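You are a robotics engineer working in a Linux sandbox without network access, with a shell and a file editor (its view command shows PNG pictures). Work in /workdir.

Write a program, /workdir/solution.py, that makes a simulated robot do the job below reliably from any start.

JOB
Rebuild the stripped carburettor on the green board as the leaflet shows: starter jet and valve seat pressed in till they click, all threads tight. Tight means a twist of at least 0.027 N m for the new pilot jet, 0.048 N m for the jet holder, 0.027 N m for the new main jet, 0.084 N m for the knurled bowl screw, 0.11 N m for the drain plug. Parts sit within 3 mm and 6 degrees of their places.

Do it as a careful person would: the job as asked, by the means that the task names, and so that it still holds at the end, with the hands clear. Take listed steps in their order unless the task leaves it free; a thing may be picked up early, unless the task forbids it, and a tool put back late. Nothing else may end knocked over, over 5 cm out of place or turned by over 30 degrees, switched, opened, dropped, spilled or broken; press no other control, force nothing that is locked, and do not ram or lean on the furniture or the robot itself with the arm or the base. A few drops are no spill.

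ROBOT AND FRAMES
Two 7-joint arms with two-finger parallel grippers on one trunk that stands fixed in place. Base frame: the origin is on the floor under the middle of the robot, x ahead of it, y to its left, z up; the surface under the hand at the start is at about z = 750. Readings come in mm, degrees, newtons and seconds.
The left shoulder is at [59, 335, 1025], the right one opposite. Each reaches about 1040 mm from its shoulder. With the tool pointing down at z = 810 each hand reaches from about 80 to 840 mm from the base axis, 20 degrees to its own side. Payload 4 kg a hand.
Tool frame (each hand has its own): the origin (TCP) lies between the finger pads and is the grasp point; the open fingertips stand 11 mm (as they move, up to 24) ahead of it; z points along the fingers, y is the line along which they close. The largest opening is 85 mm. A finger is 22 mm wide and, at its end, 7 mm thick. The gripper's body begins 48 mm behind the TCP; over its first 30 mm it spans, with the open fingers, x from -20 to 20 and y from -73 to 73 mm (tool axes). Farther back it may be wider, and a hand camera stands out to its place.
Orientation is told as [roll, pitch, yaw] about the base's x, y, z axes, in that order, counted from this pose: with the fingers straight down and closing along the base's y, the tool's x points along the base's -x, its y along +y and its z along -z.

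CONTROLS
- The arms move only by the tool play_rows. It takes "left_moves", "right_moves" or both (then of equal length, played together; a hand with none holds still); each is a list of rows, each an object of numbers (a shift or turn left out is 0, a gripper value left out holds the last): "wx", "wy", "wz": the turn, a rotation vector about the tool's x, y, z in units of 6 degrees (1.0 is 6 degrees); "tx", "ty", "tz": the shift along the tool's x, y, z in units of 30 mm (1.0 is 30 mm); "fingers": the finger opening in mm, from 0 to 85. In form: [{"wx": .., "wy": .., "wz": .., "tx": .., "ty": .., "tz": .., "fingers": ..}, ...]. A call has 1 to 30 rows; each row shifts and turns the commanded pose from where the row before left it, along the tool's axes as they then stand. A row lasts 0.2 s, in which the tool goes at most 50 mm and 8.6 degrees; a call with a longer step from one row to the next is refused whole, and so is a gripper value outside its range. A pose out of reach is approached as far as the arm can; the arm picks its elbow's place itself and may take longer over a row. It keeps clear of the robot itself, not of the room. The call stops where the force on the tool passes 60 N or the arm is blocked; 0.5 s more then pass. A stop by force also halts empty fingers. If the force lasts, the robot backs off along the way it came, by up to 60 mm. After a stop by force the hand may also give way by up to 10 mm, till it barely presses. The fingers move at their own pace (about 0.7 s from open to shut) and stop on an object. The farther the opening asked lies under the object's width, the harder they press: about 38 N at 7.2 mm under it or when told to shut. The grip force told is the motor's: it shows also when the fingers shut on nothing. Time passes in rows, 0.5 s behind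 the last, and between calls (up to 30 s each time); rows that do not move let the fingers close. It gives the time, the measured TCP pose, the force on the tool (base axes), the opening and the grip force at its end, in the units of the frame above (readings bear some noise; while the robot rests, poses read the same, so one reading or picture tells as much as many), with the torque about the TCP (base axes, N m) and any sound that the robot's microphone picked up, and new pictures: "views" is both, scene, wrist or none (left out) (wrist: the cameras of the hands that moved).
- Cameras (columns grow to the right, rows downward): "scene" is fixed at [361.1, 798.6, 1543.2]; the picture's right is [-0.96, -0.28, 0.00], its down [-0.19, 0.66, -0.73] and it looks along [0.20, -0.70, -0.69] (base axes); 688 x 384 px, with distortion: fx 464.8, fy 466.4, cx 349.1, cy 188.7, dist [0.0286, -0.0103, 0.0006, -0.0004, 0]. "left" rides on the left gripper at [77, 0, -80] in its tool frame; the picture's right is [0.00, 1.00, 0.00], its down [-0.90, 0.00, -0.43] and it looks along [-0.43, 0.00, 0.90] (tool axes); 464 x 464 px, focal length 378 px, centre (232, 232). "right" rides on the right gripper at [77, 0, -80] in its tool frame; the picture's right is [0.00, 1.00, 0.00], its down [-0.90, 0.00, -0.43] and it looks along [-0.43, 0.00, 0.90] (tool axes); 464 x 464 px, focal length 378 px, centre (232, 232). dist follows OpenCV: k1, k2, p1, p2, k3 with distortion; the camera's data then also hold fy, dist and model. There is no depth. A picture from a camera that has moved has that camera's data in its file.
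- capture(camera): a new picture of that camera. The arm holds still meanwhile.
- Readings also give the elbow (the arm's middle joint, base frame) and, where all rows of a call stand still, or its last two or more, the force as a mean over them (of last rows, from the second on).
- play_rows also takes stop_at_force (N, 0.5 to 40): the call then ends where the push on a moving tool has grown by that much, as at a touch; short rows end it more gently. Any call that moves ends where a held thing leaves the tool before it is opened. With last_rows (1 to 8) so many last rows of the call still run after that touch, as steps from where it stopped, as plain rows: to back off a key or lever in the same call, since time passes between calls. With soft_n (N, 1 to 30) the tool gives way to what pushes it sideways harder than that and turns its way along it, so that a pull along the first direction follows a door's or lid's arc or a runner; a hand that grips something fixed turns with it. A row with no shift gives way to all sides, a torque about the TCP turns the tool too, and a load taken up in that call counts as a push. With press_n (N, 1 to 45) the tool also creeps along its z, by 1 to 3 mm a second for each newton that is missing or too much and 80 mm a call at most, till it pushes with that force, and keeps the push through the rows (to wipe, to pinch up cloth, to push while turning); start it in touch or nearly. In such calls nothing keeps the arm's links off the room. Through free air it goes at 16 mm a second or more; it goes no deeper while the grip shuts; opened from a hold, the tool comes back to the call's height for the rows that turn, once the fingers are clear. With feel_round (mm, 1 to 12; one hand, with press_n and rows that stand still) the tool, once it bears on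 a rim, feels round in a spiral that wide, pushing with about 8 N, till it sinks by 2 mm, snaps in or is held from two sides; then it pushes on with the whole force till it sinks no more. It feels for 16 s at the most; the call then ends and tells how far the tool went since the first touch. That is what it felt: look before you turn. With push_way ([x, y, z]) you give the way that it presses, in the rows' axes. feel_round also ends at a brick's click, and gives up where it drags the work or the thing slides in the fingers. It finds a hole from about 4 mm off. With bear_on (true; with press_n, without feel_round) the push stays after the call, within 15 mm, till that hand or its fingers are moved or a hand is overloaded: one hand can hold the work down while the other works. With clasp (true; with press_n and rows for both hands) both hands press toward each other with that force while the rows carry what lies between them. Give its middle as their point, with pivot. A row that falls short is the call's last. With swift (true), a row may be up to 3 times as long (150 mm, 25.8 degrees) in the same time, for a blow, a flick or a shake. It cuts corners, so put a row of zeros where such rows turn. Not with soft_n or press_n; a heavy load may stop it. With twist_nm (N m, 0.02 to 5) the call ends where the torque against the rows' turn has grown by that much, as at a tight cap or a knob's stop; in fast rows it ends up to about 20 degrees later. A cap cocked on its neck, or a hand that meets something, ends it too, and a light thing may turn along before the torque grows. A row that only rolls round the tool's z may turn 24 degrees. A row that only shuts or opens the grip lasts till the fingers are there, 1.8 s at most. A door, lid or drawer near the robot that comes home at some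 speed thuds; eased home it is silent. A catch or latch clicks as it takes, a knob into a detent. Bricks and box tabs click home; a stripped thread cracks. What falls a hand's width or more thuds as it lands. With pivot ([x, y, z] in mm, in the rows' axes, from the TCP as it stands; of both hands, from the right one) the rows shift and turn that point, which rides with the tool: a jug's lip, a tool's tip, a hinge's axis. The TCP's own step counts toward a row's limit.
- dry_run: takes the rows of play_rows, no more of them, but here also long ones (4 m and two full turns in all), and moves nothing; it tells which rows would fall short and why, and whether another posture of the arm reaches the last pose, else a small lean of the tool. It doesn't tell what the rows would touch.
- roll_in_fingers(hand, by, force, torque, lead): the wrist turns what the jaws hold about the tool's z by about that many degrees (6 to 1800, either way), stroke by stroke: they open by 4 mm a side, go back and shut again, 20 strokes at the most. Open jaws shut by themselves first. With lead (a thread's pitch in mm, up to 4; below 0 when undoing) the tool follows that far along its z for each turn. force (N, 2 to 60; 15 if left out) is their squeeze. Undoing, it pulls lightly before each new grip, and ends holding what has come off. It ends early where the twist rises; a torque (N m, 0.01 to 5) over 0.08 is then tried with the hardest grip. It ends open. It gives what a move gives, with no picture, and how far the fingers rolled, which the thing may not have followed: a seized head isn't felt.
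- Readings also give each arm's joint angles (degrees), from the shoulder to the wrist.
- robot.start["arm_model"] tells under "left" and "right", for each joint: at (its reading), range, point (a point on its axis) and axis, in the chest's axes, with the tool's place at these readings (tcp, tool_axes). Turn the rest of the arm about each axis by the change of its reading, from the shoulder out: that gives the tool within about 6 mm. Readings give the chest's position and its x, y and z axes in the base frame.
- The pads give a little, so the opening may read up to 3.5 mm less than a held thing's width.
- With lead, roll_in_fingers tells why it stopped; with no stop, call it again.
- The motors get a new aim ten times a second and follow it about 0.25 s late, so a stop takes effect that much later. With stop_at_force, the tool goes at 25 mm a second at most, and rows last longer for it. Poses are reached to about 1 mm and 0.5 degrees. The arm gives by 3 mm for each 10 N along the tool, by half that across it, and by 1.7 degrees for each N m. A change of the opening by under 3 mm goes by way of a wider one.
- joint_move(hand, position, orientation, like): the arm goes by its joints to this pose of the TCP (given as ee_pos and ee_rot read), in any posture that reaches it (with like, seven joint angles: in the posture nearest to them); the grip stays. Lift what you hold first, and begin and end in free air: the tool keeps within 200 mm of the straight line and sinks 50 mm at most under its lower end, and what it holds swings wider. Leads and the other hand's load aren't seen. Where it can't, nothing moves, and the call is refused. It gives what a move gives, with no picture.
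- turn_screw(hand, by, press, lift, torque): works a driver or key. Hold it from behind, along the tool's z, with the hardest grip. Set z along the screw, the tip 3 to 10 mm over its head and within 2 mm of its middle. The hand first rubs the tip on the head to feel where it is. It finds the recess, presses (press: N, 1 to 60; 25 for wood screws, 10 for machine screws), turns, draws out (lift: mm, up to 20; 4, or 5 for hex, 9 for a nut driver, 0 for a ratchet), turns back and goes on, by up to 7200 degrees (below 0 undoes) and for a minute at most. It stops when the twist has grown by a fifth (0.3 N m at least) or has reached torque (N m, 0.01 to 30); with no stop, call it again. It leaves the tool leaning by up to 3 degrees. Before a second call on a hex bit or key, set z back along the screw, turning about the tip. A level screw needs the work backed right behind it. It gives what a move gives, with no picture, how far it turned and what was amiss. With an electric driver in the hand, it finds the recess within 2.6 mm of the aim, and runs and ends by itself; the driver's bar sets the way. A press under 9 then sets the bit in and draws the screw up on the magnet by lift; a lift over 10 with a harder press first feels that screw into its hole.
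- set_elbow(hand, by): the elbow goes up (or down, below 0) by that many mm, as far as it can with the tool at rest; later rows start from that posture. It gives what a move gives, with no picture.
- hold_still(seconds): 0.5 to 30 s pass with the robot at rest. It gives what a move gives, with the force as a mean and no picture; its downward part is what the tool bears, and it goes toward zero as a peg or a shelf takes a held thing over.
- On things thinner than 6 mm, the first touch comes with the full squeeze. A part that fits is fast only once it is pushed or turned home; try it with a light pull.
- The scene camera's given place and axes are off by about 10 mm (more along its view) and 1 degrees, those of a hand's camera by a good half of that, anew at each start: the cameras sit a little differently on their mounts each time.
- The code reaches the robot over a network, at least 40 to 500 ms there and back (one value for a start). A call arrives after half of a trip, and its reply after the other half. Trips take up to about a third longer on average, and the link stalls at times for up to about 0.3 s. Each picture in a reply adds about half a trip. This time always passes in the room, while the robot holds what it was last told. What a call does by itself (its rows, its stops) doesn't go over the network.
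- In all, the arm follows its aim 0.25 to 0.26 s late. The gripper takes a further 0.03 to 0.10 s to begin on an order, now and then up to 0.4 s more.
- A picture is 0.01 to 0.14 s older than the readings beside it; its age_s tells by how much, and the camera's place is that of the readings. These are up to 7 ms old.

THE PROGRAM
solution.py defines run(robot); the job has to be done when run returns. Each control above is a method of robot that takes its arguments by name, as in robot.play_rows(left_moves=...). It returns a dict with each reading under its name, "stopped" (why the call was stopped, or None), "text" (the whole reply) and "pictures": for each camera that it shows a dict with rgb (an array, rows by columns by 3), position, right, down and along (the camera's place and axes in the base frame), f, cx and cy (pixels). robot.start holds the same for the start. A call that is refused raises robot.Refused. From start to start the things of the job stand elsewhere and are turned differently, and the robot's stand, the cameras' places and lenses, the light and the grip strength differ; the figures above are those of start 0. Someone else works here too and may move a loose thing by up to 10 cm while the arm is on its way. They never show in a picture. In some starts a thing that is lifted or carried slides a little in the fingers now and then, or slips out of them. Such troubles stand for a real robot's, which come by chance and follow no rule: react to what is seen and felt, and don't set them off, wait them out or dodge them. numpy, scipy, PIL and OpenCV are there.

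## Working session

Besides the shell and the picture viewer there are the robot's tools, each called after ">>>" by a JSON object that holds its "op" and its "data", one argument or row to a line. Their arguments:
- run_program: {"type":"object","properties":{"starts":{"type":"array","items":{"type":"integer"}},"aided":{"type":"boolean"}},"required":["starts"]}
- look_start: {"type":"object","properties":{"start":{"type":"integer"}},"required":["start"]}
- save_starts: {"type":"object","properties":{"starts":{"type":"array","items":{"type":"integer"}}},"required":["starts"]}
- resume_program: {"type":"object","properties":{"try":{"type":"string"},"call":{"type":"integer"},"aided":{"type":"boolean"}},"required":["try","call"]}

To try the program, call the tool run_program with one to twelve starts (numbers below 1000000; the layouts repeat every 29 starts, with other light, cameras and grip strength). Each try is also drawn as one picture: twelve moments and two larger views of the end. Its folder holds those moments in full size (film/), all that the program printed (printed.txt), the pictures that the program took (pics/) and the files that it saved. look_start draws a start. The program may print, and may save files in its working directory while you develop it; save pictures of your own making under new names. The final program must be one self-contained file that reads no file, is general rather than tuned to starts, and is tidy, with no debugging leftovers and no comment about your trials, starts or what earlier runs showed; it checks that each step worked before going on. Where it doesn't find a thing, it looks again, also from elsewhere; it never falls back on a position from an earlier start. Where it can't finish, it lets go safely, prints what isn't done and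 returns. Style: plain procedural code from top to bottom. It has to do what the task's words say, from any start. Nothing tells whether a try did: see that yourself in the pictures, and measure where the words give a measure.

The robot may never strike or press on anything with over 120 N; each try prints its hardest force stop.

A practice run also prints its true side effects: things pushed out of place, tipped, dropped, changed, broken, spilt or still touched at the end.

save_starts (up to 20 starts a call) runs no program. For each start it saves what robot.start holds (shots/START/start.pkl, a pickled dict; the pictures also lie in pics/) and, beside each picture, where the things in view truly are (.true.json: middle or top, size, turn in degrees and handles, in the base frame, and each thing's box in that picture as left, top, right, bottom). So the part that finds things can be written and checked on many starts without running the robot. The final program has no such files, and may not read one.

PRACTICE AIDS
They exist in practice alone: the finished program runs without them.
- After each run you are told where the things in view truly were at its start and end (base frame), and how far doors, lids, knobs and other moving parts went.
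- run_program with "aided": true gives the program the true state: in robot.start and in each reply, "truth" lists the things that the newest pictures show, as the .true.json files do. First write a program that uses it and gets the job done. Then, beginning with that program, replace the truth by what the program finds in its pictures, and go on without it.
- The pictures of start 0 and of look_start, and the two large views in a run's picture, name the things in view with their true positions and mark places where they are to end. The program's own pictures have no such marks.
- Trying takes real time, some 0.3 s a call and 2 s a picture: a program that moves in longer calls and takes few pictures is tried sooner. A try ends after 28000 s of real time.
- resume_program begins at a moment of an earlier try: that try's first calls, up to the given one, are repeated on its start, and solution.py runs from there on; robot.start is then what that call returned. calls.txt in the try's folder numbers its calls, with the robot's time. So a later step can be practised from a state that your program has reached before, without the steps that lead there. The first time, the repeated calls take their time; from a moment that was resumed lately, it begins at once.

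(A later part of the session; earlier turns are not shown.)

```bash
cd /workdir && cat src/80_handle.py
```

```text
# ---------------------------------------------------------------- taking and putting

def advance(hand, way, distance, force=5.0):
    """Go this far along the way, the last of it slowly. Returns whether something was touched."""
    local, quick = tool(hand)[:3, :3].T @ way, int(max(distance - 8, 0) // 3)
    slow = int((distance - 3 * quick) // 1.2) + 1
    return play(hand, [row(3 * local)] * quick + [row((distance - 3 * quick) / slow * local)] * slow, stop_at_force=force)


def rise(hand, height):
    move(hand, leaned(hand, shifted(tool(hand), height * Z)))


def has_hold(way):
    """Whether the fingers squeeze something as wide as the part. A slim part may also be held by its shank."""
    least = way["width"] - 5 if way["width"] > 15 else 1.5
    return least < opening(way["hand"]) < way["gap"] - 3 and state["now"][way["hand"] + "_grip_force"] > 2


def see_grip(view, spread, slides=(0,)):
    """Find how the held part sits in the fingers: within the spread of where it was taken, or slid down from there."""
    name, taken = state["held"]["name"], state["held"]["taken"]
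    if not has_hold(state["held"]):
        raise Trouble("it has slipped out of the fingers")
    local = dict(view, nominal=inverse(view["tool"]) @ view["nominal"], mount=None,
                 gripper=solids_at(blocks(*finger_blocks(view["gap"])), np.eye(4)))
    pivot = frame(apply(inverse(taken), (fingertip(view["gap"]) - 4) * Z))
    shape, fits = placed(SHAPES[name], inverse(pivot)), []
    for slide in slides:
        start = shifted(taken @ pivot, -slide * view["tool"][2, :3])
        pose, match = fit_pose([local], shape, start, [*spread, 0.4, 2, 0.5], (4, 3, 2, 1.5))
        fits.append((match - 0.04 * (slide > 0), pose @ inverse(pivot)))
    match, pose = max(fits, key=lambda fit: fit[0])
    if match > 0.25:
        straight = size_of(name) < 20 and angle_between(pose[:3, 2], taken[:3, 2]) < 4
        state["held"]["grip"] = frame(pose[:3, 3], taken[:3, :3]) if straight else pose


def take(way):
    """Go down from above the part, grip it and lift it."""
    hand, name, goal = way["hand"], way["name"], way["pick"]
    origin, up, width = goal @ way["grip"], unit(way["lift"]), way["width"]
    if not advance(hand, -up, 24, 7):
        settle(hand, goal, 0.6)
    elif (tool(hand) - goal)[:3, 3] @ up > 2.5:
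        raise Trouble("the fingers met something on their way down")
    flat = name in THIN and lowest_tip(inverse(way["grip"]), width) > 0
    if flat:
        set_fingers(hand, width + 7)
        advance(hand, -up, 5, 2)
        set_fingers(hand, width + 3.5)
    set_fingers(hand, width - 4.5 if flat or name == "copper washer" else 0)
    forget(name, origin)
    if not has_hold(way):
        state["empty"].append(centre(name, origin))
        raise Trouble("the fingers did not get it")
    view = look(hand)
    grip = shifted(way["grip"], (inverse(view["tool"]) @ goal)[:3, 3] * [1, 0, 1])
    state["held"] = dict(way, taken=grip, grip=grip, origin=origin)
    see_grip(view, [1, 0.5, 0.3 if abs(goal[2, 2]) > 0.98 else 1.0])
    state["held"]["taken"] = state["held"]["grip"]
    move(hand, shifted(goal, way["lift"]))


def pick_up(name, planner):
    """Find the part and take it by the planner's way. A last look tells whether it was moved in the meantime."""
    doubted = np.zeros((4, 4))
    for _ in range(4):
        pose = find(name)
        way = planner(pose)
        if way is None:
            raise Trouble(f"there is no way to get at the {name}")
        hand, above = way["hand"], shifted(way["pick"], 25 * unit(way["lift"]))
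        travel(hand, above, way["gap"])
        settle(hand, above, 0.7)
        merit, _ = refine([look(hand)], name, pose, [1, 1, 0.3, 1, 1, 1], fixtures() + loose_solids(name))
        if merit > 0.3 or np.linalg.norm((pose - doubted)[:3, 3]) < 3:
            take(way)
            return way
        doubted = pose
    raise Trouble(f"the {name} does not stay in its place")


def release(hand):
    """Open the fingers and take them up. If something hems them in, they open a little higher."""
    gap, shut, state["held"] = state["held"]["gap"], opening(hand), None
    set_fingers(hand, gap - 1.5)
    for _ in range(5):
        if opening(hand) < shut + 1.5:
            rise(hand, 2)
            set_fingers(hand, gap + 2)
    rise(hand, 25)


def put_down(hand, target):
    name, lift = state["held"]["name"], lift_of(state["held"]["name"], target)
    above = leaned(hand, shifted(target @ inverse(state["held"]["grip"]), lift))
    travel(hand, above)
    settle(hand, above, 0.7)
    advance(hand, -unit(lift), np.linalg.norm(lift) + 4)
    pose = target if name in RACKED else tool(hand) @ state["held"]["grip"]
    release(hand)
    remember(name, pose)


def let_go():
    """Put back what the hand holds, or note where it was lost; then take the hand up."""
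    hand, held = state["busy"], state["held"]
    if hand:
        call("hold_still", seconds=1.0)
        if held and has_hold(held):
            put_down(hand, held["origin"])
        elif held:
            state["lost"] = centre(held["name"], tool(hand) @ held["grip"])
            if np.linalg.norm((state["lost"] - centre(held["name"], held["origin"]))[:2]) < 30:
                remember(held["name"], held["origin"])
        state["held"] = None
        if state["now"][hand + "_grip_force"] > 2:
            set_fingers(hand, opening(hand) + 7)
        move(hand, *way_up(hand, tool(hand), opening(hand)))


def carry_body(way):
    """Take the body by its flange and carry it along the way, just over the board."""
    options = []
    for hand, hold in product(HANDS, spins(frame((DECK - 12 + fingertip(62)) * Z, TOOL_DOWN), 180)):
        poses = [pose @ hold for pose in (state["body"], *way)]
        turns = np.array([wrist_turn(hand, pose) for pose in poses])
        if abs(turns - 180).max() < 166 and abs(np.diff(turns)).max() < 90:
            options.append((max(stretch(hand, pose) for pose in poses), hand, [leaned(hand, pose) for pose in poses]))
    if not options:
        raise Trouble("the wrist cannot turn the body that far")
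    _, hand, poses = min(options, key=lambda option: option[0])
    travel(hand, leaned(hand, shifted(poses[0], 40 * Z)), 85)
    move(hand, shifted(poses[0], 15 * Z))
    if advance(hand, -Z, 15, 7):
        raise Trouble("the fingers met something beside the body's flange")
    settle(hand, poses[0], 1.0)
    set_fingers(hand, 0)
    if not 56 < opening(hand) < 66:
        raise Trouble("the fingers did not get the body's flange")
    move(hand, *[shifted(pose, 8 * Z) for pose in poses], poses[-1], step=12)
    set_fingers(hand, 80)
    rise(hand, 45)
    state["body"] = way[-1]
    look_at_body()


def make_room():
    """Bring the body to where the hands can work on it and get at the parts around it."""
    for _ in range(5):
        if workable(state["body"], 4) and not crowded(state["body"]):
            return
        way, blockers = plan_body_move()
        if way is None:
            return
        for name in blockers:
            relay = pick_up(name, lambda pose: plan_relay(name, pose, way))
            put_down(relay["hand"], relay["target"])
        if not blockers:
            carry_body(way)


def fetch(name):
    """Take the part so that it can be fitted, by way of other spots if it stands badly for that."""
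    for _ in range(6):
        way = pick_up(name, lambda pose: plan_fitting(name, pose) or plan_relay(name, pose))
        if on_body(way["target"]):
            return way
        put_down(way["hand"], way["target"])
    raise Trouble("it could not be stood up")


# ---------------------------------------------------------------- fitting

def insert(way):
    """Bring the held part over its place, correct by what the camera shows, and feel it in."""
    hand, name, held = way["hand"], way["name"], state["held"]
    _, mouth, inside, lowest, _ = PLACES[name]
    spin = (inverse(state["body"] @ home(name)) @ way["target"])[:3, :3]
    stages = [mouth + 3, *[inside + 5] * (mouth - inside > 17), lowest - 2]

    def goal(foot, aside=(0, 0)):
        return state["body"] @ home(name, foot) @ frame((*aside, 0), spin) @ inverse(held["grip"])

    travel(hand, leaned(hand, goal(mouth + 20)))
    for attempt, aside in enumerate([(0, 0)] * 4 + [*ring(1.6, sides=4), (0, 0), *ring(3, sides=5)]):
        view = look(hand)
        see_grip(view, [0.3, 0.5, 0.7], (0, 2, 4, 6))
        refit_body([view], None, solids_at(SHAPES[name], view["tool"] @ held["grip"]))
        move(hand, goal(mouth + 3, aside))
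        for start, end in zip(stages, stages[1:]):
            settle(hand, goal(start, aside), 0.4)
            if advance(hand, -way_out(name), start - end, 12 if name == COLLAR else 5):
                break
        reached = inverse(state["body"] @ home(name, 0)) @ tool(hand)
        x, y, foot = (reached @ held["grip"])[:3, 3]
        if name == "gasket":
            foot = min(foot, lowest_tip(reached, opening(hand)) + 2.5)
        if foot < inside and (np.hypot(x, y) < 0.9 or inside < mouth - 1 or attempt > 2) and has_hold(held):
            return
        move(hand, goal(mouth + 6, aside), step=10)
    raise Trouble("it does not go in")


def press_on(name, force):
    """Press on the part's top with the shut fingertips. Returns whether they met it at the right height."""
    top, solids = state["body"] @ home(name) @ frame(length_of(name) * Z), obstacles(name)
    options = [(cost + abs(x) / 20 + abs(y) / 5 + (hand != state["busy"]), hand, pose)
               for x, y in product((0, -3, 3, -6, 6), (0, -2, 2))
               for hand, (cost, pose) in best_poses([spun @ frame((x, y, fingertip(0) - 0.5), TOOL_DOWN) for spun in spins(top, 15)],
                                                    (0,), solids, 20 * Z).items()]
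    if not options:
        raise Trouble(f"there is no room to press on the {name}")
    _, hand, pose = min(options, key=lambda option: option[0])
    travel(hand, shifted(pose, 20 * Z), 0)
    settle(hand, shifted(pose, 9 * Z), 0.6)
    advance(hand, -Z, 10, 3)
    play(hand, [row()] * 8, press_n=force)
    height = tool(hand)[2, 3] - pose[2, 3]
    rise(hand, 25)
    return -2 < height < 3


def press_home(name):
    """Press the part, harder each time, till it is down."""
    return any(press_on(name, force) for force in (8, 14, 22))


def press_again():
    """A pop tells that a pressed part has come out of its catch. The valve seat can be pressed through its needle."""
    fitted = state["fitted"]
    names = ["float needle" if "float needle" in fitted else "valve seat"] * ("twin float" not in fitted) + ["starter jet"]
    for force, name in product((10, 14, 18), names):
        if state["unlatched"] > 0 and name in fitted and "float bowl" not in fitted:
            press_on(name, force)
    if state["unlatched"] > 0:
        print("A pressed part may not be in its catch.")


def stroke(hand, name, sweep, pivot, twist):
    """Shut the fingers and turn the part, following its thread. Returns the degrees turned and whether the twist rose."""
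    count, before = int(np.ceil(sweep / (8 if pivot else 23.5))), present_wrist_turn(hand)
    rows = [row(THREADS[name][0] * sweep / 360 / count * Z, sweep / count * Z)] * count
    options = {key: value for key, value in (("pivot", pivot), ("twist_nm", twist)) if value}
    stopped = play(hand, [row(fingers=0)] + rows, **options)
    return before - present_wrist_turn(hand), stopped


def turning_pose(hand, name, foot):
    """The tool's pose for turning the part: midway through a short stroke, or at the start of a long one."""
    axis, offset = state["body"] @ home(name, foot), GRIPS[name][2]
    if not offset:
        return min((spun @ upright_hold(name, 0, 0) for spun in spins(axis, 5)), key=lambda pose: abs(wrist_turn(hand, pose) - 340))
    poses = [spun @ upright_hold(name, 0, side) for spun, side in zip(spins(axis, 180), (offset, -offset))]
    return min((pose for pose in poses if abs(wrist_turn(hand, pose) - 180) < 125),
               key=lambda pose: abs(wrist_turn(hand, pose) - present_wrist_turn(hand)))


def short_stroke(hand, name, pose, twist):
    """Grip anew and turn the part by as much as its neighbours leave room for."""
    axis, gap = (state["body"] @ home(name))[:3, 3], open_width(name) - 1
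    if abs(wrap(yaw_of(pose) - yaw_of(tool(hand)))) > 45:
        set_fingers(hand, gap)
        rise(hand, 25)
        move(hand, shifted(pose, 25 * Z))
        settle(hand, shifted(pose, 25 * Z))
    move(hand, pose, turned(pose, 33 * Z, axis), first=[row(fingers=gap)])
    settle(hand, turned(pose, 33 * Z, axis), 0.8)
    return stroke(hand, name, 66, [*map(float, apply(inverse(pose), axis)[:2]), 0.0], twist)


def long_stroke(hand, name, point, twist):
    """Open, roll the wrist back by whole sixths of a turn, grip anew at this point and turn the part."""
    back = 60 * max((345 - present_wrist_turn(hand)) // 60, 0)
    count = int(np.ceil(back / 23.5))
    play(hand, [row(fingers=open_width(name) - 1)] + [row(rotation=-back / max(count, 1) * Z)] * count)
    settle(hand, frame(point, pointing_down(yaw_of(tool(hand)))), 0.8)
    return stroke(hand, name, min(300, present_wrist_turn(hand) - 12), None, twist)


def screw_home(name):
    """Turn the part stroke by stroke. Returns whether it is tight: the twist has stopped strokes in a row early."""
    final, (pitch, degrees, twist), offset = PLACES[name][-1], THREADS[name], GRIPS[name][2]
    hand, early, aside = state["busy"], 0, np.zeros(3)
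    if state["held"]:
        pivot, state["held"] = [*map(float, state["held"]["grip"][:2, 3]), 0.0], None
        state["turned"], _ = stroke(hand, name, min(24 if offset else 230, present_wrist_turn(hand) - 12), pivot, None)
    else:
        hand = min(HANDS, key=lambda other: stretch(other, turning_pose(other, name, final)) > ARM_REACH - 4 or 0.5 * (other != hand))
        pose = turning_pose(hand, name, final + 5)
        travel(hand, leaned(hand, shifted(pose, 20 * Z)), open_width(name) - 1)
        settle(hand, leaned(hand, shifted(pose, 20 * Z)))
        if advance(hand, -Z, 19, 5):
            rise(hand, 25)
            return False
        move(hand, pose)
    tight, most = False, max(state["turned"], degrees) + 900
    while not tight and state["turned"] < most:
        to_go = degrees - state["turned"]
        pose = turning_pose(hand, name, final + max(pitch * to_go / 360 - 0.5, 0.4))
        limit = twist if to_go > -300 else 0.75 * twist
        if offset:
            done, stopped = short_stroke(hand, name, pose, limit if to_go < 350 else None)
        else:
            done, stopped = long_stroke(hand, name, pose[:3, 3] + aside, limit)
            pull = np.array(state["now"][hand + "_contact_force"]) * [1, 1, 0]
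            aside += 0.2 * pull * (1 - 3 / max(np.linalg.norm(pull), 3))
        if opening(hand) < GRIPS[name][0] / 2:
            break
        state["turned"] += done
        early = (early + 1 if done < 50 else 1) if stopped else 0
        tight = early >= (2 if to_go - done < 100 else 5)
    set_fingers(hand, open_width(name) - 1)
    rise(hand, 25)
    return tight


def see_fitted(name):
    """Look at the part's place. Returns the merit of the best fit there and that pose."""
    large = size_of(name) > 24 and name not in SCREWS
    top = apply(state["body"] @ home(name), length_of(name) * Z)
    views = look_closely(top[None], [] if large else fixtures(name), 200 if large else 165)
    refit_body(views, name, solids_at(SHAPES[name], state["body"] @ home(name)))
    return fit_at_place(views, name)


def fit_at_place(views, name):
    final, large = PLACES[name][-1], size_of(name) > 24 and name not in SCREWS
    spread, others = [1.5, 1.5, 1.5, 3, 3, 3] if large else [0.5, 0.5, 1.5, 1, 1, 15], solids_at(assembly(name), state["body"])
    tries = [spun for higher in (0, 2.5, 5) for spun in spins(state["body"] @ home(name, final + higher), 20)
             [:3 if SYMMETRY.get(name) == 60 else 1]]
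    tries += [pose @ frame((x, y, 0)) for pose in tries[1:] for x, y in ring(6, sides=4) if large]
    return max((refine(views, name, pose, spread, others) for pose in tries), key=lambda fit: fit[0])


def check_fitted(name):
    """Whether the part is seen at home. If it is missing, or lies askew and cannot be driven home, it counts as loose again."""
    merit, pose = see_fitted(name)
    miss = inverse(state["body"] @ home(name)) @ pose
    if merit > 0.3 and np.linalg.norm(miss[:3, 3]) < 2.5 and angle_between(miss[:3, 2], Z) < 5:
        state["fitted"][name] = home(name) @ frame(miss[:3, 3] * [1, 1, 0], turn(yaw_of(miss) * Z))
        return True
    if merit <= 0.3 or name not in (*THREADS, *PRESSED):
        del state["fitted"][name]
        state["lost"] = pose[:3, 3]
        if merit > 0.3:
            remember(name, pose, [1, 1, 1, 3, 3, 3])
    return False


def recover(name):
    """After a trouble: free the hand, find the body again, and see whether a part that was lost has dropped into its place."""
    let_go()
    try:
        look_at_body()
    except Trouble:
        find_body()
    place = (state["body"] @ home(name))[:3, 3]
    if state["lost"] is not None and np.linalg.norm((state["lost"] - place)[:2]) < 20 and see_fitted(name)[0] > 0.45:
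        state["fitted"][name], state["turned"], state["lost"] = home(name), 0.0, None


def fit_part(name):
    """Fit the part and check it. Returns whether it is home."""
    troubled, state["unlatched"], state["lost"] = False, int(name in PRESSED), None
    for _ in range(8):
        try:
            if troubled:
                recover(name)
            if (troubled or not state["fitted"]) and "drain plug" not in state["fitted"]:
                make_room()
            troubled = False
            if name not in state["fitted"]:
                insert(fetch(name))
                state["fitted"][name], state["turned"] = home(name), 0.0
                if name in SCREWS or name not in THREADS:
                    release(state["busy"])
            firm = press_home(name) if name in PRESSED else screw_home(name) if name in THREADS else True
            if check_fitted(name) and firm:
                press_again()
                return True
            print(f"The {name} is not home yet.")
        except Trouble as trouble:
            print(f"Trouble with the {name}: {trouble}.")
            troubled = True
    return False


def take_stock():
    """Find the board, the body and the loose parts. The racks tell where the others stand."""
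    views = find_body()
    for name, pose in RACKED.items():
        remember(name, state["board"] @ pose)
    search(views, [name for name in (*SIGHTING, NEEDLE) if name not in RACKED], fixtures() + loose_solids())


def run(robot):
    begin(robot)
    to_do = list(PLACES)
    try:
        state["board"] = board_from_colour([make_view(robot.start["pictures"][hand], hand, tool(hand), opening(hand))
                                            for hand in HANDS])
        park("right")
        state["busy"] = "left"
        take_stock()
        while to_do and fit_part(to_do[0]):
            to_do.pop(0)
    except Trouble as trouble:
        print(f"Giving up: {trouble}.")
    try:
        let_go()
        if state["busy"]:
            park(state["busy"])
    except Trouble as trouble:
        print(f"The hand could not be taken aside: {trouble}.")
    print("Not fitted: " + ", ".join(to_do) + "." if to_do else "The carburettor is rebuilt.")
```

```bash
cd /workdir && cat src/60_travel.py
```

```text
# ---------------------------------------------------------------- what stands where, and ways around it

def assembly(apart_from=None):
    """The body with those of the fitted parts that can be seen."""
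    names = list(state["fitted"])
    names = names[names.index("float bowl"):] if "float bowl" in names else names
    return joined(BODY, *[placed(SHAPES[name], state["fitted"][name]) for name in names if name != apart_from])


def fixtures(apart_from=None):
    body = solids_at(assembly(apart_from), state["body"]) if state["body"] is not None else []
    return solids_at(RACKS, state["board"]) + body


def loose_solids(apart_from=None):
    return [solid for name, guess in likeliest(state["guesses"]).items() if name != apart_from
            for solid in solids_at(SHAPES[name], guess["pose"])]


def obstacles(apart_from=None):
    return solids_at(joined(SLAB, SURROUNDINGS), state["board"]) + fixtures(apart_from) + loose_solids(apart_from)


def raised(hand, pose):
    """The pose, lifted till the hand and its load are above everything on the board."""
    corners = [block_solid(*block)["corners"] for block in gripper_blocks(0)]
    if state["held"]:
        corners.append(apply(state["held"]["grip"], corners_of(state["held"]["name"])))
    return leaned(hand, shifted(pose, max(SAFE_Z - apply(pose, np.vstack(corners))[:, 2].min(), 0) * Z))


def way_up(hand, pose, gap):
    """Poses that lead from this one to above everything: straight up, or first back along the tool from under the body."""
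    body = solids_at(BODY, state["body"]) if state["body"] is not None and pose[2, 3] < BOARD_Z + DECK else []
    for back in (0, 25, 50, 75):
        start = pose @ frame(-back * Z)
        if all(clearance(shifted(start, rise * Z), gap, body) > 0.3 for rise in range(12, 100, 12)):
            return [start] * (back > 0) + [raised(hand, start)]
    return [raised(hand, pose)]


def travel(hand, goal, fingers=None):
    """Go to the goal: straight if the hand is empty and the way is clear, else up, across and down."""
    if state["busy"] not in (None, hand):
        park(state["busy"])
    state["busy"] = hand
    gaps, solids = (opening(hand), fingers or opening(hand)), obstacles()
    if not state["held"] and all(clearance(pose, gap, solids) > 8 for pose in way_through(hand, [goal], 25) for gap in gaps):
        move(hand, goal, fingers=fingers)
    else:
        move(hand, *way_up(hand, tool(hand), gaps[0]))
        move(hand, *way_up(hand, goal, gaps[1])[::-1], goal, fingers=fingers)


def park(hand):
    """Take the hand aside, and the arm back to its plain posture if it has strayed from that."""
    place = np.array([400.0, 540.0 * SIDE[hand], 1010.0])
    yaw = heading(place - state["shoulder"][hand]) + 90 * SIDE[hand]
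    move(hand, *way_up(hand, tool(hand), opening(hand)))
    joints = np.array(state["now"][hand + "_joint angles"])
    if joints[1] > 0 and joints[5] > 0 and abs(joints[[0, 2, 4]]).max() < 100:
        move(hand, frame(place, pointing_down(yaw)))
    else:
        move(hand, leaned(hand, shifted(tool(hand), 60 * Z)))
        call("joint_move", hand=hand, position=place.tolist(), orientation=[0.0, 0.0, wrap(yaw)],
             like=[-30.0, 20.0, 0.0, 90.0, 0.0, 70.0, 90.0])
    state["busy"] = None


# ---------------------------------------------------------------- looking

def calibrate(hand, view):
    """Find how the camera sits on the hand, from this view and one with the fingers nearly shut."""
    set_fingers(hand, 20)
    pair = [view, look(hand)]
    mount, match = mount_from_fingers(pair)
    if match > 0.7:
        state["mount"][hand], state["calibration"][hand] = mount, pair


def survey(distance=300, around=None):
    """Pictures of the board and the bench beside it, or of the part of them around a point."""
    views, inset = [], 0.6 * (300 - distance)
    for hand in sorted(HANDS, key=lambda hand: hand != state["busy"]):
        ys = SIDE[hand] * np.arange(0.185 * distance, 420, 0.385 * distance)
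        for x, y, far in [(-inset, y, False) for y in ys[::-1]] + [(inset - 30, y, True) for y in ys]:
            point = apply(state["board"], [x, y, 0])
            if around is not None and abs(point[1] - around[1]) > 140:
                continue
            yaw = 180 if far else SIDE[hand] * max(0, SIDE[hand] * heading(point - state["shoulder"][hand]) + 22)
            solids, poses = obstacles(), [aimed(hand, point, yaw, d) for d in range(distance, 301, 20)]
            travel(hand, next((pose for pose in poses if clearance(pose, 85, solids) > 12), poses[-1]), 85)
            views.append(look(hand))
            if hand not in state["calibration"] and abs(y) < 200:
                calibrate(hand, views[-1])
    return views


def look_closely(points, hiding, distance=165):
    """Two pictures of the points, from two sides, past the solids that could hide them."""
    point, solids, hand = points.mean(0), obstacles(), state["busy"]
    if hand is None or stretch(hand, frame(point + 70 * Z, TOOL_DOWN)) > ARM_REACH + (30 if point[2] > 830 else -30):
        hand = nearest_hand(point)
    azimuth, present = heading(point - state["shoulder"][hand]), present_wrist_turn(hand)
    hiding = [solid for solid in hiding if outside(solid, points).min() > 0.5]
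    for farther, lean in product((0, 35, 85, 135), (0, 20)):
        poses = {u: aimed(hand, point, azimuth + u, distance + farther, lean) for u in range(30, 331, 20)}
        good = [u for u, pose in poses.items() if reachable(hand, pose) and clearance(pose, 85, solids) > 10
                and not hidden(points, apply(pose, CAMERA_PLACE), hiding, 0).any()]
        pairs = [(0.3 * abs(a - present) + abs(abs(a - b) - 80), a, b) for a, b in product(good, good) if abs(a - b) >= 40]
        if pairs:
            views = []
            for u in min(pairs)[1:]:
                travel(hand, poses[u], 85)
                views.append(look(hand))
            return views
    raise Trouble("there is no free sight of the place")


def find_body():
    for distance in (300, 260):
        views = survey(distance)
        state["board"], _ = fit_board(views, board_from_colour(views))
        pose, match = body_from_survey(views, assembly())
        if match > 0.28:
            state["body"] = pose
            return views
    raise Trouble("the carburettor's body was not found")


def refit_body(views, apart_from=None, others=()):
    """Refine the body's pose; it is taken to have been pushed only if that fits clearly better."""
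    shape, starts = assembly(apart_from), [state["body"]]
    stayed = fit_pose(views, shape, state["body"], [0.5, 0.5, 0.1, 0.02, 0.02, 0.5], (2.5, 1.5, 1.5), others)
    if stayed[1] < 0.45:
        slid = [slide_pose(views, shape, state["body"] @ frame(rotation=turn(spin * Z)), 22, 2, 2.5, others)
                for spin in range(-24, 25, 3)]
        starts += [pose for pose, _ in sorted(slid, key=lambda fit: -fit[1])[:2]]
    pushed = max((fit_pose(views, shape, pose, [3, 3, 0.1, 0.02, 0.02, 3], (8, 5, 3, 2, 1.5), others) for pose in starts),
                 key=lambda fit: fit[1])
    pose, match = pushed if pushed[1] > stayed[1] + 0.05 else stayed
    if match < 0.25:
        raise Trouble("the body is not where it was")
    state["body"] = pose


def look_at_body():
    views = look_closely(apply(state["body"], [[0, 0, DECK + 20]]), [], 200)
    refit_body(views)
    return views


def unfitted():
    return [name for name in PLACES if name not in state["fitted"]]


def forget(name, pose):
    """Drop all guesses at the place where this part is thought to be."""
    state["guesses"] = [guess for guess in state["guesses"] if not same_place(guess, {"name": name, "pose": pose})]


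def remember(name, pose, spread=None):
    """Note where the part should be. With a spread, or on its rack, a close look also tries this very pose."""
    if name in RACKED and np.linalg.norm((pose - state["board"] @ RACKED[name])[:3, 3]) < 8:
        spread = RACK_SPREAD
    state["guesses"].append({"name": name, "pose": pose, "merit": 1.0, "known": spread})


def inspect(guess):
    """Replace the guesses at this place by what a close look shows there."""
    name, pose = guess["name"], guess["pose"]
    spot, large = centre(name, pose), size_of(name) > 20
    forget(name, pose)
    hiding = fixtures() + loose_solids()
    state["guesses"].append(guess)
    points = spot + np.outer((10, 25) if large else (0, 4), Z)
    try:
        views = look_closely(apply(pose, [22 * Z, 54 * Z]) if name in SCREWS else points, hiding, 200 if large else 165)
    finally:
        forget(name, pose)
    others, found = fixtures(), []
    if guess.get("known"):
        pose = slide_pose(views, SHAPES[name], pose, 8, 1, 1.5, others)[0]
        merit, pose = refine(views, name, pose, guess["known"], others)
        found.append({"name": name, "pose": pose, "merit": merit + 0.3 * (merit > 0.3), "known": guess["known"]})
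    kinds = [name] if large or name in RACKED else [kind for kind in unfitted() if kind not in RACKED and kind not in LARGE]
    for toppled in (False, True):
        if not any(guess["merit"] > 0.55 for guess in found):
            found += [guess for kind in kinds for guess in recognise(views, kind, [spot], 9 if large else 6, toppled, others)]
    state["guesses"] += [dict(guess, close=True) for guess in found if guess["merit"] > (0.43 if guess["name"] in SCREWS else 0.34)]


def searches(around):
    """Views to search, with the levels and the point to search around: near that point first, then everywhere."""
    yield [], (), None
    if around is not None:
        yield survey(240, around), (0, 10), around
        if np.linalg.norm((around - state["body"][:3, 3])[:2]) < 150:
            yield look_at_body(), (DECK + 41 * ("float bowl" in state["fitted"]),), state["body"][:3, 3]
    for distance, levels in ((300, (0,)), (200, (0, 10))):
        views = survey(distance)
        yield views, levels, None
        for bench_end in apply(state["board"], [(-40, -540, 0), (-40, 540, 0)]):
            yield views, (0,), bench_end


def find(name):
    """The part's pose from a close look. If it is not where it was thought to be, search again, wider and closer."""
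    last, around = likeliest(state["guesses"]).get(name), state["lost"]
    if around is None and last and last["merit"] > 0.45:
        around = centre(name, last["pose"])
    for guess in state["guesses"]:
        guess["close"] = False
    for views, levels, point in searches(around):
        for level in levels:
            search(views, [name], fixtures(), level, point)
        for _ in range(6):
            guess = likeliest(state["guesses"]).get(name)
            if guess is None:
                break
            if guess.get("close"):
                state["lost"] = None
                return guess["pose"]
            inspect(guess)
    raise Trouble("it was not found")
```

```bash
cd /workdir && cat src/70_plan.py
```

```text
# ---------------------------------------------------------------- planning grips
# A hold is the tool's pose in the part's frame. In the frame of a part that lies on its side, x points up.

def home(name, foot=None):
    """The part's pose in the body's frame when it is home, or on its way there with its foot at this height."""
    (x, y), *_, final = PLACES[name]
    foot = final if foot is None else foot
    if name == COLLAR:
        return frame((foot, 0, BARREL_Z), turn(180 * Z) @ LYING)
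    pose = frame((x, y, DECK + foot))
    if name != "float bowl" and "float bowl" in state["fitted"]:
        return state["fitted"]["float bowl"] @ inverse(home("float bowl")) @ pose
    return pose


def spins(pose, period):
    return [pose @ frame(rotation=turn(spin * Z)) for spin in range(0, 360, period)]


def upright_hold(name, lean, offset, rise=0.0):
    width, point, _ = GRIPS[name]
    axes = pointing_down(0, lean)
    rise += max(11 * np.sin(np.radians(abs(lean))) - 1.5, 0)
    return frame(point + rise * Z - axes @ [offset, 0, fingertip(width)], axes)


def sideways_hold(name, lean, height):
    """The fingers just clear of the ground on which the part lies, and end at this height over its foot."""
    width, axes = GRIPS[name][0], pointing_down(0, lean)
    corners = np.array([(x, 0, fingertip(width)) for x in (-11, 11)]) @ axes.T
    return frame(np.array([max(1 - width / 2, -4), 0, height]) - corners.min(0), axes)


def flat_holds(name):
    """Holds for a thin part on the ground, each with a cost. Level fingertips would ride up on it, so they lean on a corner."""
    choices = ((1, 15, 5), (2, 30, 5), (4, -15, 5)) if name == "gasket" else ((3, 45, 0), (4, 57, 0), (12, 33, 1), (16, -30, 1))
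    holds = []
    for cost, lean, behind in choices:
        axes, side = pointing_down(0, lean), np.sign(lean)
        holds.append((cost, frame([side * behind, 0, 0.5] - axes @ [-11 * side, 0, fingertip(GRIPS[name][0])], axes)))
    return holds


def both_ways(name, holds):
    """These holds and, if the part looks different when turned half round, the same ones from its other side."""
    return [(cost, turned(hold, spin * Z, GRIPS[name][1])) for cost, hold in holds for spin in range(0, SYMMETRY.get(name, 1), 180)]


def fitting_holds(name):
    """The holds with which the part can be put in its place, each with a cost."""
    width, _, offset = GRIPS[name]
    if name == COLLAR:
        return [(abs(lean - 65) / 10 + (7 - depth) / 2, hold) for depth, lean in product((7, -2), (73, 65, 55, 45, 30))
                for hold in spins(frame(rotation=pointing_down(0, lean)) @ frame((depth - fingertip(width)) * Z), 180)]
    leans = (0,) if name in (*BRASS, "drain plug") else (0, -10, 10) if name == "float needle" else (0, -10, 10, -20, 20)
    holds = [(abs(lean) / 5, upright_hold(name, lean, side)) for lean in leans for side in {offset, -offset}]
    if name in SCREWS:
        holds += [(lean / 5, hold) for lean in (45, 55, 65) for hold in spins(sideways_hold(name, lean, 37), 180)]
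    if name in THIN:
        holds += [(cost + 6, hold) for cost, hold in flat_holds(name)]
    return both_ways(name, holds)


def lies_of(name, pose):
    """The poses in which the part looks the same as in this one."""
    if name == COLLAR and abs(pose[2, 2]) > 0.5:
        return spins(pose @ frame(rotation=turn(180 * X * (pose[2, 2] < 0))), 15)
    if abs(pose[2, 2]) > 0.5:
        return spins(pose, SYMMETRY.get(name, 15))
    lie = pose @ frame(rotation=turn(heading(pose[2, :2]) * Z))
    return [lie, lie @ frame(rotation=turn(180 * X))] if name == COLLAR else [lie]


def open_width(name):
    return GRIPS[name][0] * (1.16 if SYMMETRY.get(name) == 60 else 1) + (12 if size_of(name) > 24 else 6)


def on_body(pose):
    return pose[2, 3] > BOARD_Z + 60


def lift_of(name, pose):
    return (60 if name in SCREWS else 25) * (way_out(name) if on_body(pose) else Z)


def best_poses(poses, gaps, solids, way, preferred_turn=None):
    """For each hand the cost of the best of these tool poses, and that pose. The hand comes and goes by this way."""
    best = {}
    for pose in poses:
        hands = [hand for hand in HANDS if reachable(hand, pose, 2) and reachable(hand, shifted(pose, way))]
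        if hands:
            near = near_line(solids, pose[:3, 3], apply(pose, -300 * Z), 120)
            room = min(clearance(pose, gap, near) for gap in gaps)
            for hand in hands if room > 0.3 and clearance(shifted(pose, way), gaps[-1], near) > 0.3 else ():
                turning = abs(wrist_turn(hand, pose) - (preferred_turn or present_wrist_turn(hand)))
                cost = 8 / min(room + 1, 9) + turning / (60 if preferred_turn else 300) + max(stretch(hand, pose) - 690, 0) / 20
                best[hand] = min(best.get(hand, (np.inf, None)), (cost, pose), key=lambda option: option[0])
    return best


def over_fingertips(name, target, hold):
    """The target, raised by as much as the fingertips stand out under the part."""
    return shifted(target, max(apply(target, corners_of(name))[:, 2].min() - lowest_tip(target @ hold, GRIPS[name][0]), 0) * Z)


def ways_between(name, picks, puts, grip, cost, **details):
    """The ways for those hands that can both take the part and put it down with this grip."""
    return [{"cost": cost + picks[hand][0] + puts[hand][0] + 0.5 * (hand != state["busy"]), "hand": hand, "name": name,
             "pick": picks[hand][1], "target": puts[hand][1] @ grip, "grip": grip, **details} for hand in picks.keys() & puts.keys()]


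def plan(name, pose, targets, holds, way=25 * Z, preferred_turn=None):
    """The best way to take the part from its pose to one of the targets, or None."""
    solids, width, gap, lift, options = obstacles(name), GRIPS[name][0], open_width(name), lift_of(name, pose), []
    for cost, hold in sorted(holds, key=lambda hold: hold[0]):
        if options and cost > min(option["cost"] for option in options) - 2.5:
            break
        picks = best_poses([lie @ hold for lie in lies_of(name, pose)], (width, gap), solids, lift)
        puts = best_poses([over_fingertips(name, target, hold) @ hold for target in targets if picks],
                          (width, width + 4), solids, way, preferred_turn)
        options += ways_between(name, picks, puts, inverse(hold), cost, lift=lift, width=width, gap=gap)
    return min(options, key=lambda option: option["cost"], default=None)


def way_out(name):
    return state["body"][:3, 0] if name == COLLAR else Z


def plan_fitting(name, pose):
    body, (_, mouth, _, held, _) = state["body"], PLACES[name]
    if name not in RACKED and pose[2, 2] < 0.85:
        return None
    period = 360 if name == COLLAR else SYMMETRY[name] if SYMMETRY.get(name, 0) > 60 else 15
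    rolled = name in THREADS and name not in SCREWS and not GRIPS[name][2]
    lowest = held if name in (*PRESSED, *THREADS, "float needle") else held + 3.2
    return plan(name, pose, spins(body @ home(name, lowest), period), fitting_holds(name),
                (mouth - lowest + 6) * way_out(name), 335 if rolled else None)


def free_places(name, reserved=()):
    """A few poses on or beside the board with room around the part, the handiest for both arms first."""
    extent = [(-25, -25, 0), (25, 25, 0)] if name in SCREWS else corners_of(name)
    (x0, y0, z0), (x1, y1, _) = np.min(extent, 0), np.max(extent, 0)
    column, solids, scored, places = blocks((x0, x1, y0, y1, z0, 100)), fixtures() + loose_solids(name), [], []
    stands = [solid for pose in (state["body"], *reserved) for solid in solids_at(STAND, pose)]
    for x, y, yaw in product(range(-105, 106, 15), range(-360, 361, 15), (0, 90) if name in LARGE else (0,)):
        spot = grounded(apply(state["board"], [x, y, 0])) + Z
        pose = frame(spot - z0 * Z, state["board"][:3, :3] @ turn(yaw * Z))
        solid = solids_at(column, pose)[0]
        apart = separation(solid, stands) + size_of(name) / 2
        if apart > 48 and (on_board(solid["corners"], 4).all() or not on_board(solid["corners"], -20).any()):
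            room = separation(solid, near_line(solids, spot, spot, 100))
            reach = max(np.linalg.norm(spot - shoulder) for shoulder in state["shoulder"].values())
            if room > 14:
                scored.append((max(reach, 700) - 3 * min(room, 35) - 2 * min(apart, 80), pose))
    for _, pose in sorted(scored, key=lambda pair: pair[0]):
        if all(np.linalg.norm(pose[:3, 3] - other[:3, 3]) > 40 for other in places):
            places.append(pose)
    return places[:8]


def plan_toppling(name, pose, place):
    """A way to put a part that stands on its head down so that it falls on its side."""
    holds = [(rise, frame(rotation=turn(180 * X)) @ upright_hold(name, 0, offset, rise + 2 - length_of(name) - GRIPS[name][1][2]))
             for offset in (-6, 6) for rise in (0, 2)]
    targets = [resting(name, turn(yaw * Z) @ turn(125 * Y), place[:3, 3], place[2, 3] + 1) for yaw in range(0, 360, 30)]
    return plan(name, pose, targets, holds)


def plan_standing(name, pose, place):
    """A way to stand the part up at this place."""
    if pose[2, 2] < 0.5:
        holds = [(abs(lean - 30) / 10, hold) for lean in (30, 40, 50)
                 for hold in spins(sideways_hold(name, lean, min(length_of(name) - 7.5 - lean / 4, 1)), 180)]
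    elif name in THIN:
        holds = both_ways(name, flat_holds(name))
    else:
        holds = both_ways(name, [(abs(lean) / 8 + abs(offset) / 4 + rise / 2, upright_hold(name, lean, offset, rise - abs(lean) / 10))
                                 for lean, offset, rise in product((0, -15, 15, -30, 30, -45, 45), (0, -5, 5, -8, 8, -9.5, 9.5), (0, 2.5))])
    return plan(name, pose, spins(place, 180 if name in LARGE else 15), holds)


def plan_lying(name, pose, place):
    """A way to lay a lying part down at this place, turned so that it can be stood up or fitted from there."""
    targets = [resting(name, turn(yaw * Z) @ LYING, place[:3, 3], place[2, 3]) for yaw in range(0, 360, 20)]
    good = [bool(plan_fitting(name, target) if name in SCREWS else plan_standing(name, target, place)) for target in targets]
    targets = list(compress(targets, ndimage.minimum_filter1d(good, 3, mode="wrap")))
    length, holds = length_of(name), []
    for lean, shift in product((90, 70, 110, 50, 130), np.arange(-2, 3) * max(4, length / 6)):
        hold = sideways_hold(name, lean, length * 0.6 - 10 + shift)
        height, _, along = apply(hold, [(x, 0, fingertip(GRIPS[name][0])) for x in range(-11, 12)]).T
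        if ((height < -1.2) & (along > 0.2 * length) & (along < 0.85 * length)).any():
            holds += [(abs(lean - 90) / 10 + abs(shift) / 4, spun) for spun in spins(hold, 180)]
    return plan(name, pose, targets, holds) if targets else None


def plan_plucking(name, pose, place):
    """A way to get the part out of a tight spot, with any hold that has room, and to put it down as it lay."""
    points, solids, options = apply(pose, SHAPES[name]["edges"][:, :3]), obstacles(name), []
    spots = apply(pose, [z * Z for z in (54, 36, 22, 8)]) if name in SCREWS else [centre(name, pose)]
    heights = [(spot, spot[2] - max(floors_near(spot, 0, fixtures()), default=BOARD_Z)) for spot in spots]
    targets = [resting(name, turn(yaw * Z) @ pose[:3, :3], place[:3, 3], grounded(place[:3, 3])[2] + 1) for yaw in range(0, 360, 30)]
    for lean, offset, (spot, height), yaw in product((0, -20, 20, -40, 40, -55, 55), (0, -5, 5, -9, 9), heights, range(0, 360, 15)):
        axes, cost = pointing_down(yaw, lean), abs(lean) / 10 + abs(offset) / 4
        if options and abs(lean) / 10 > min(option["cost"] for option in options) - 2.5:
            break
        depth = min((height - 0.9 + min(axes[2, 0] * (x - offset) for x in (-11, 11))) / -axes[2, 2], 5)
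        local = (points - spot) @ axes + offset * X
        across = local[(abs(local[:, 0]) < 12) & (local[:, 2] < depth + 1), 1]
        if depth > 0 and len(across) and (width := np.ptp(across)) < 75:
            pick = frame(spot + axes @ [-offset, across.min() + width / 2, depth - fingertip(width)], axes)
            picks = best_poses([pick], (width + 5,), solids + solids_at(SHAPES[name], pose), 25 * Z)
            puts = best_poses([target @ inverse(pose) @ pick for target in targets if picks], (width + 5,), solids, 25 * Z)
            options += ways_between(name, picks, puts, inverse(pick) @ pose, cost + width / 8,
                                    lift=25 * Z, width=min(width, GRIPS[name][0]), gap=width + 5)
    return min(options, key=lambda option: option["cost"], default=None)


def plan_relay(name, pose, reserved=()):
    """A way to put the part down again: off the reserved places, or so that it is a step nearer to being fitted."""
    places = [place for place in free_places(name, reserved) if reserved or name in SCREWS or plan_fitting(name, place)]
    ways = chain((plan_toppling(name, pose, place) for place in places[:3] if pose[2, 2] < -0.5),
                 (plan_standing(name, pose, place) for place in places if pose[2, 2] > -0.5 and name not in SCREWS),
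                 (plan_lying(name, pose, place) for place in places[:3] if abs(pose[2, 2]) < 0.5),
                 (plan_plucking(name, pose, place) for place in places[:2] if name not in THIN))
    return next(filter(None, ways), None)


def crowded(body):
    """The loose parts that the hand cannot get at when the body stands at this pose."""
    solids = solids_at(joined(STAND, blocks((-55, 68, -32, 32, 0, DECK + 40))), body)
    return {name for name, guess in likeliest(state["guesses"]).items()
            if np.linalg.norm(guess["pose"][:3, 3] - body[:3, 3]) < 170 and name != COLLAR and guess["pose"][2, 2] > 0.8
            and not any(clearance(lie @ upright_hold(name, lean, 0), open_width(name), solids) > 2
                        for lean in ((0,) if name in RACKED else (0, 15, -15)) for lie in lies_of(name, guess["pose"]))}


def workable(body, spare):
    """Whether the hands reach all places on the body when it stands at this pose."""
    def reach(hands, name):
        point = apply(body @ home(name), GRIPS[name][1] + 28 * Z)
        return any(stretch(hand, frame(point, TOOL_DOWN)) < ARM_REACH - spare for hand in hands)

    collar = [body @ home(COLLAR, 85) @ hold for _, hold in fitting_holds(COLLAR)[2:6]]
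    return (reach(["right"], "drain plug") and all(reach(HANDS, name) for name in (*PRESSED, *THREADS))
            and any(reachable("right", pose, spare) for pose in collar))


def plan_body_move():
    """The way, just over the board, to a near workable pose of the body, and the loose parts that stand in it."""
    body, options, best = state["body"], [], (np.inf, None, None)
    points = {name: apply(guess["pose"], corners_of(name)) for name, guess in likeliest(state["guesses"]).items()}
    racks = np.vstack([apply(state["board"], RACKS["edges"][:, :3]), *[points.pop(name) for name in RACKED if name in points]])
    stuck = crowded(body) | set(RACKED)

    def room(pose, among):
        return (abs(apply(inverse(pose), among)[:, :2]) - [60, 55]).max(1).min()

    def free(way, among, at_end):
        return room(way[-1], among) > at_end and min(room(pose, among) for pose in way) > min(room(body, among) - 1, 6)

    for x, y in product(range(-180, 81, 10), range(-200, 201, 10)):
        place = body[:3, 3] + [x, y, 0]
        left, right = (np.linalg.norm((place - state["shoulder"][hand])[:2]) for hand in HANDS)
        if on_board(place, 62) and right < 690:
            options += [(np.hypot(x, y) + abs(spin) + 60 * (left > 675), x, y, spin) for spin in range(-150, 151, 15)]
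    for cost, x, y, spin in sorted(options):
        if cost > best[0]:
            break
        way = [frame(body[:3, 3] + [s * x, s * y, 0], turn(s * spin * Z) @ body[:3, :3]) for s in np.linspace(0.125, 1, 8)]
        if free(way, racks, 8) and workable(way[-1], 10):
            blockers = {name for name in points if not free(way, points[name], 16)}
            if cost + 70 * len(blockers) < best[0] and not (blockers := blockers | crowded(way[-1])) & stuck:
                cost += sum(70 + size_of(name) for name in blockers)
                best = min(best, (cost, way, sorted(blockers)), key=lambda option: option[0])
    return best[1:]
```

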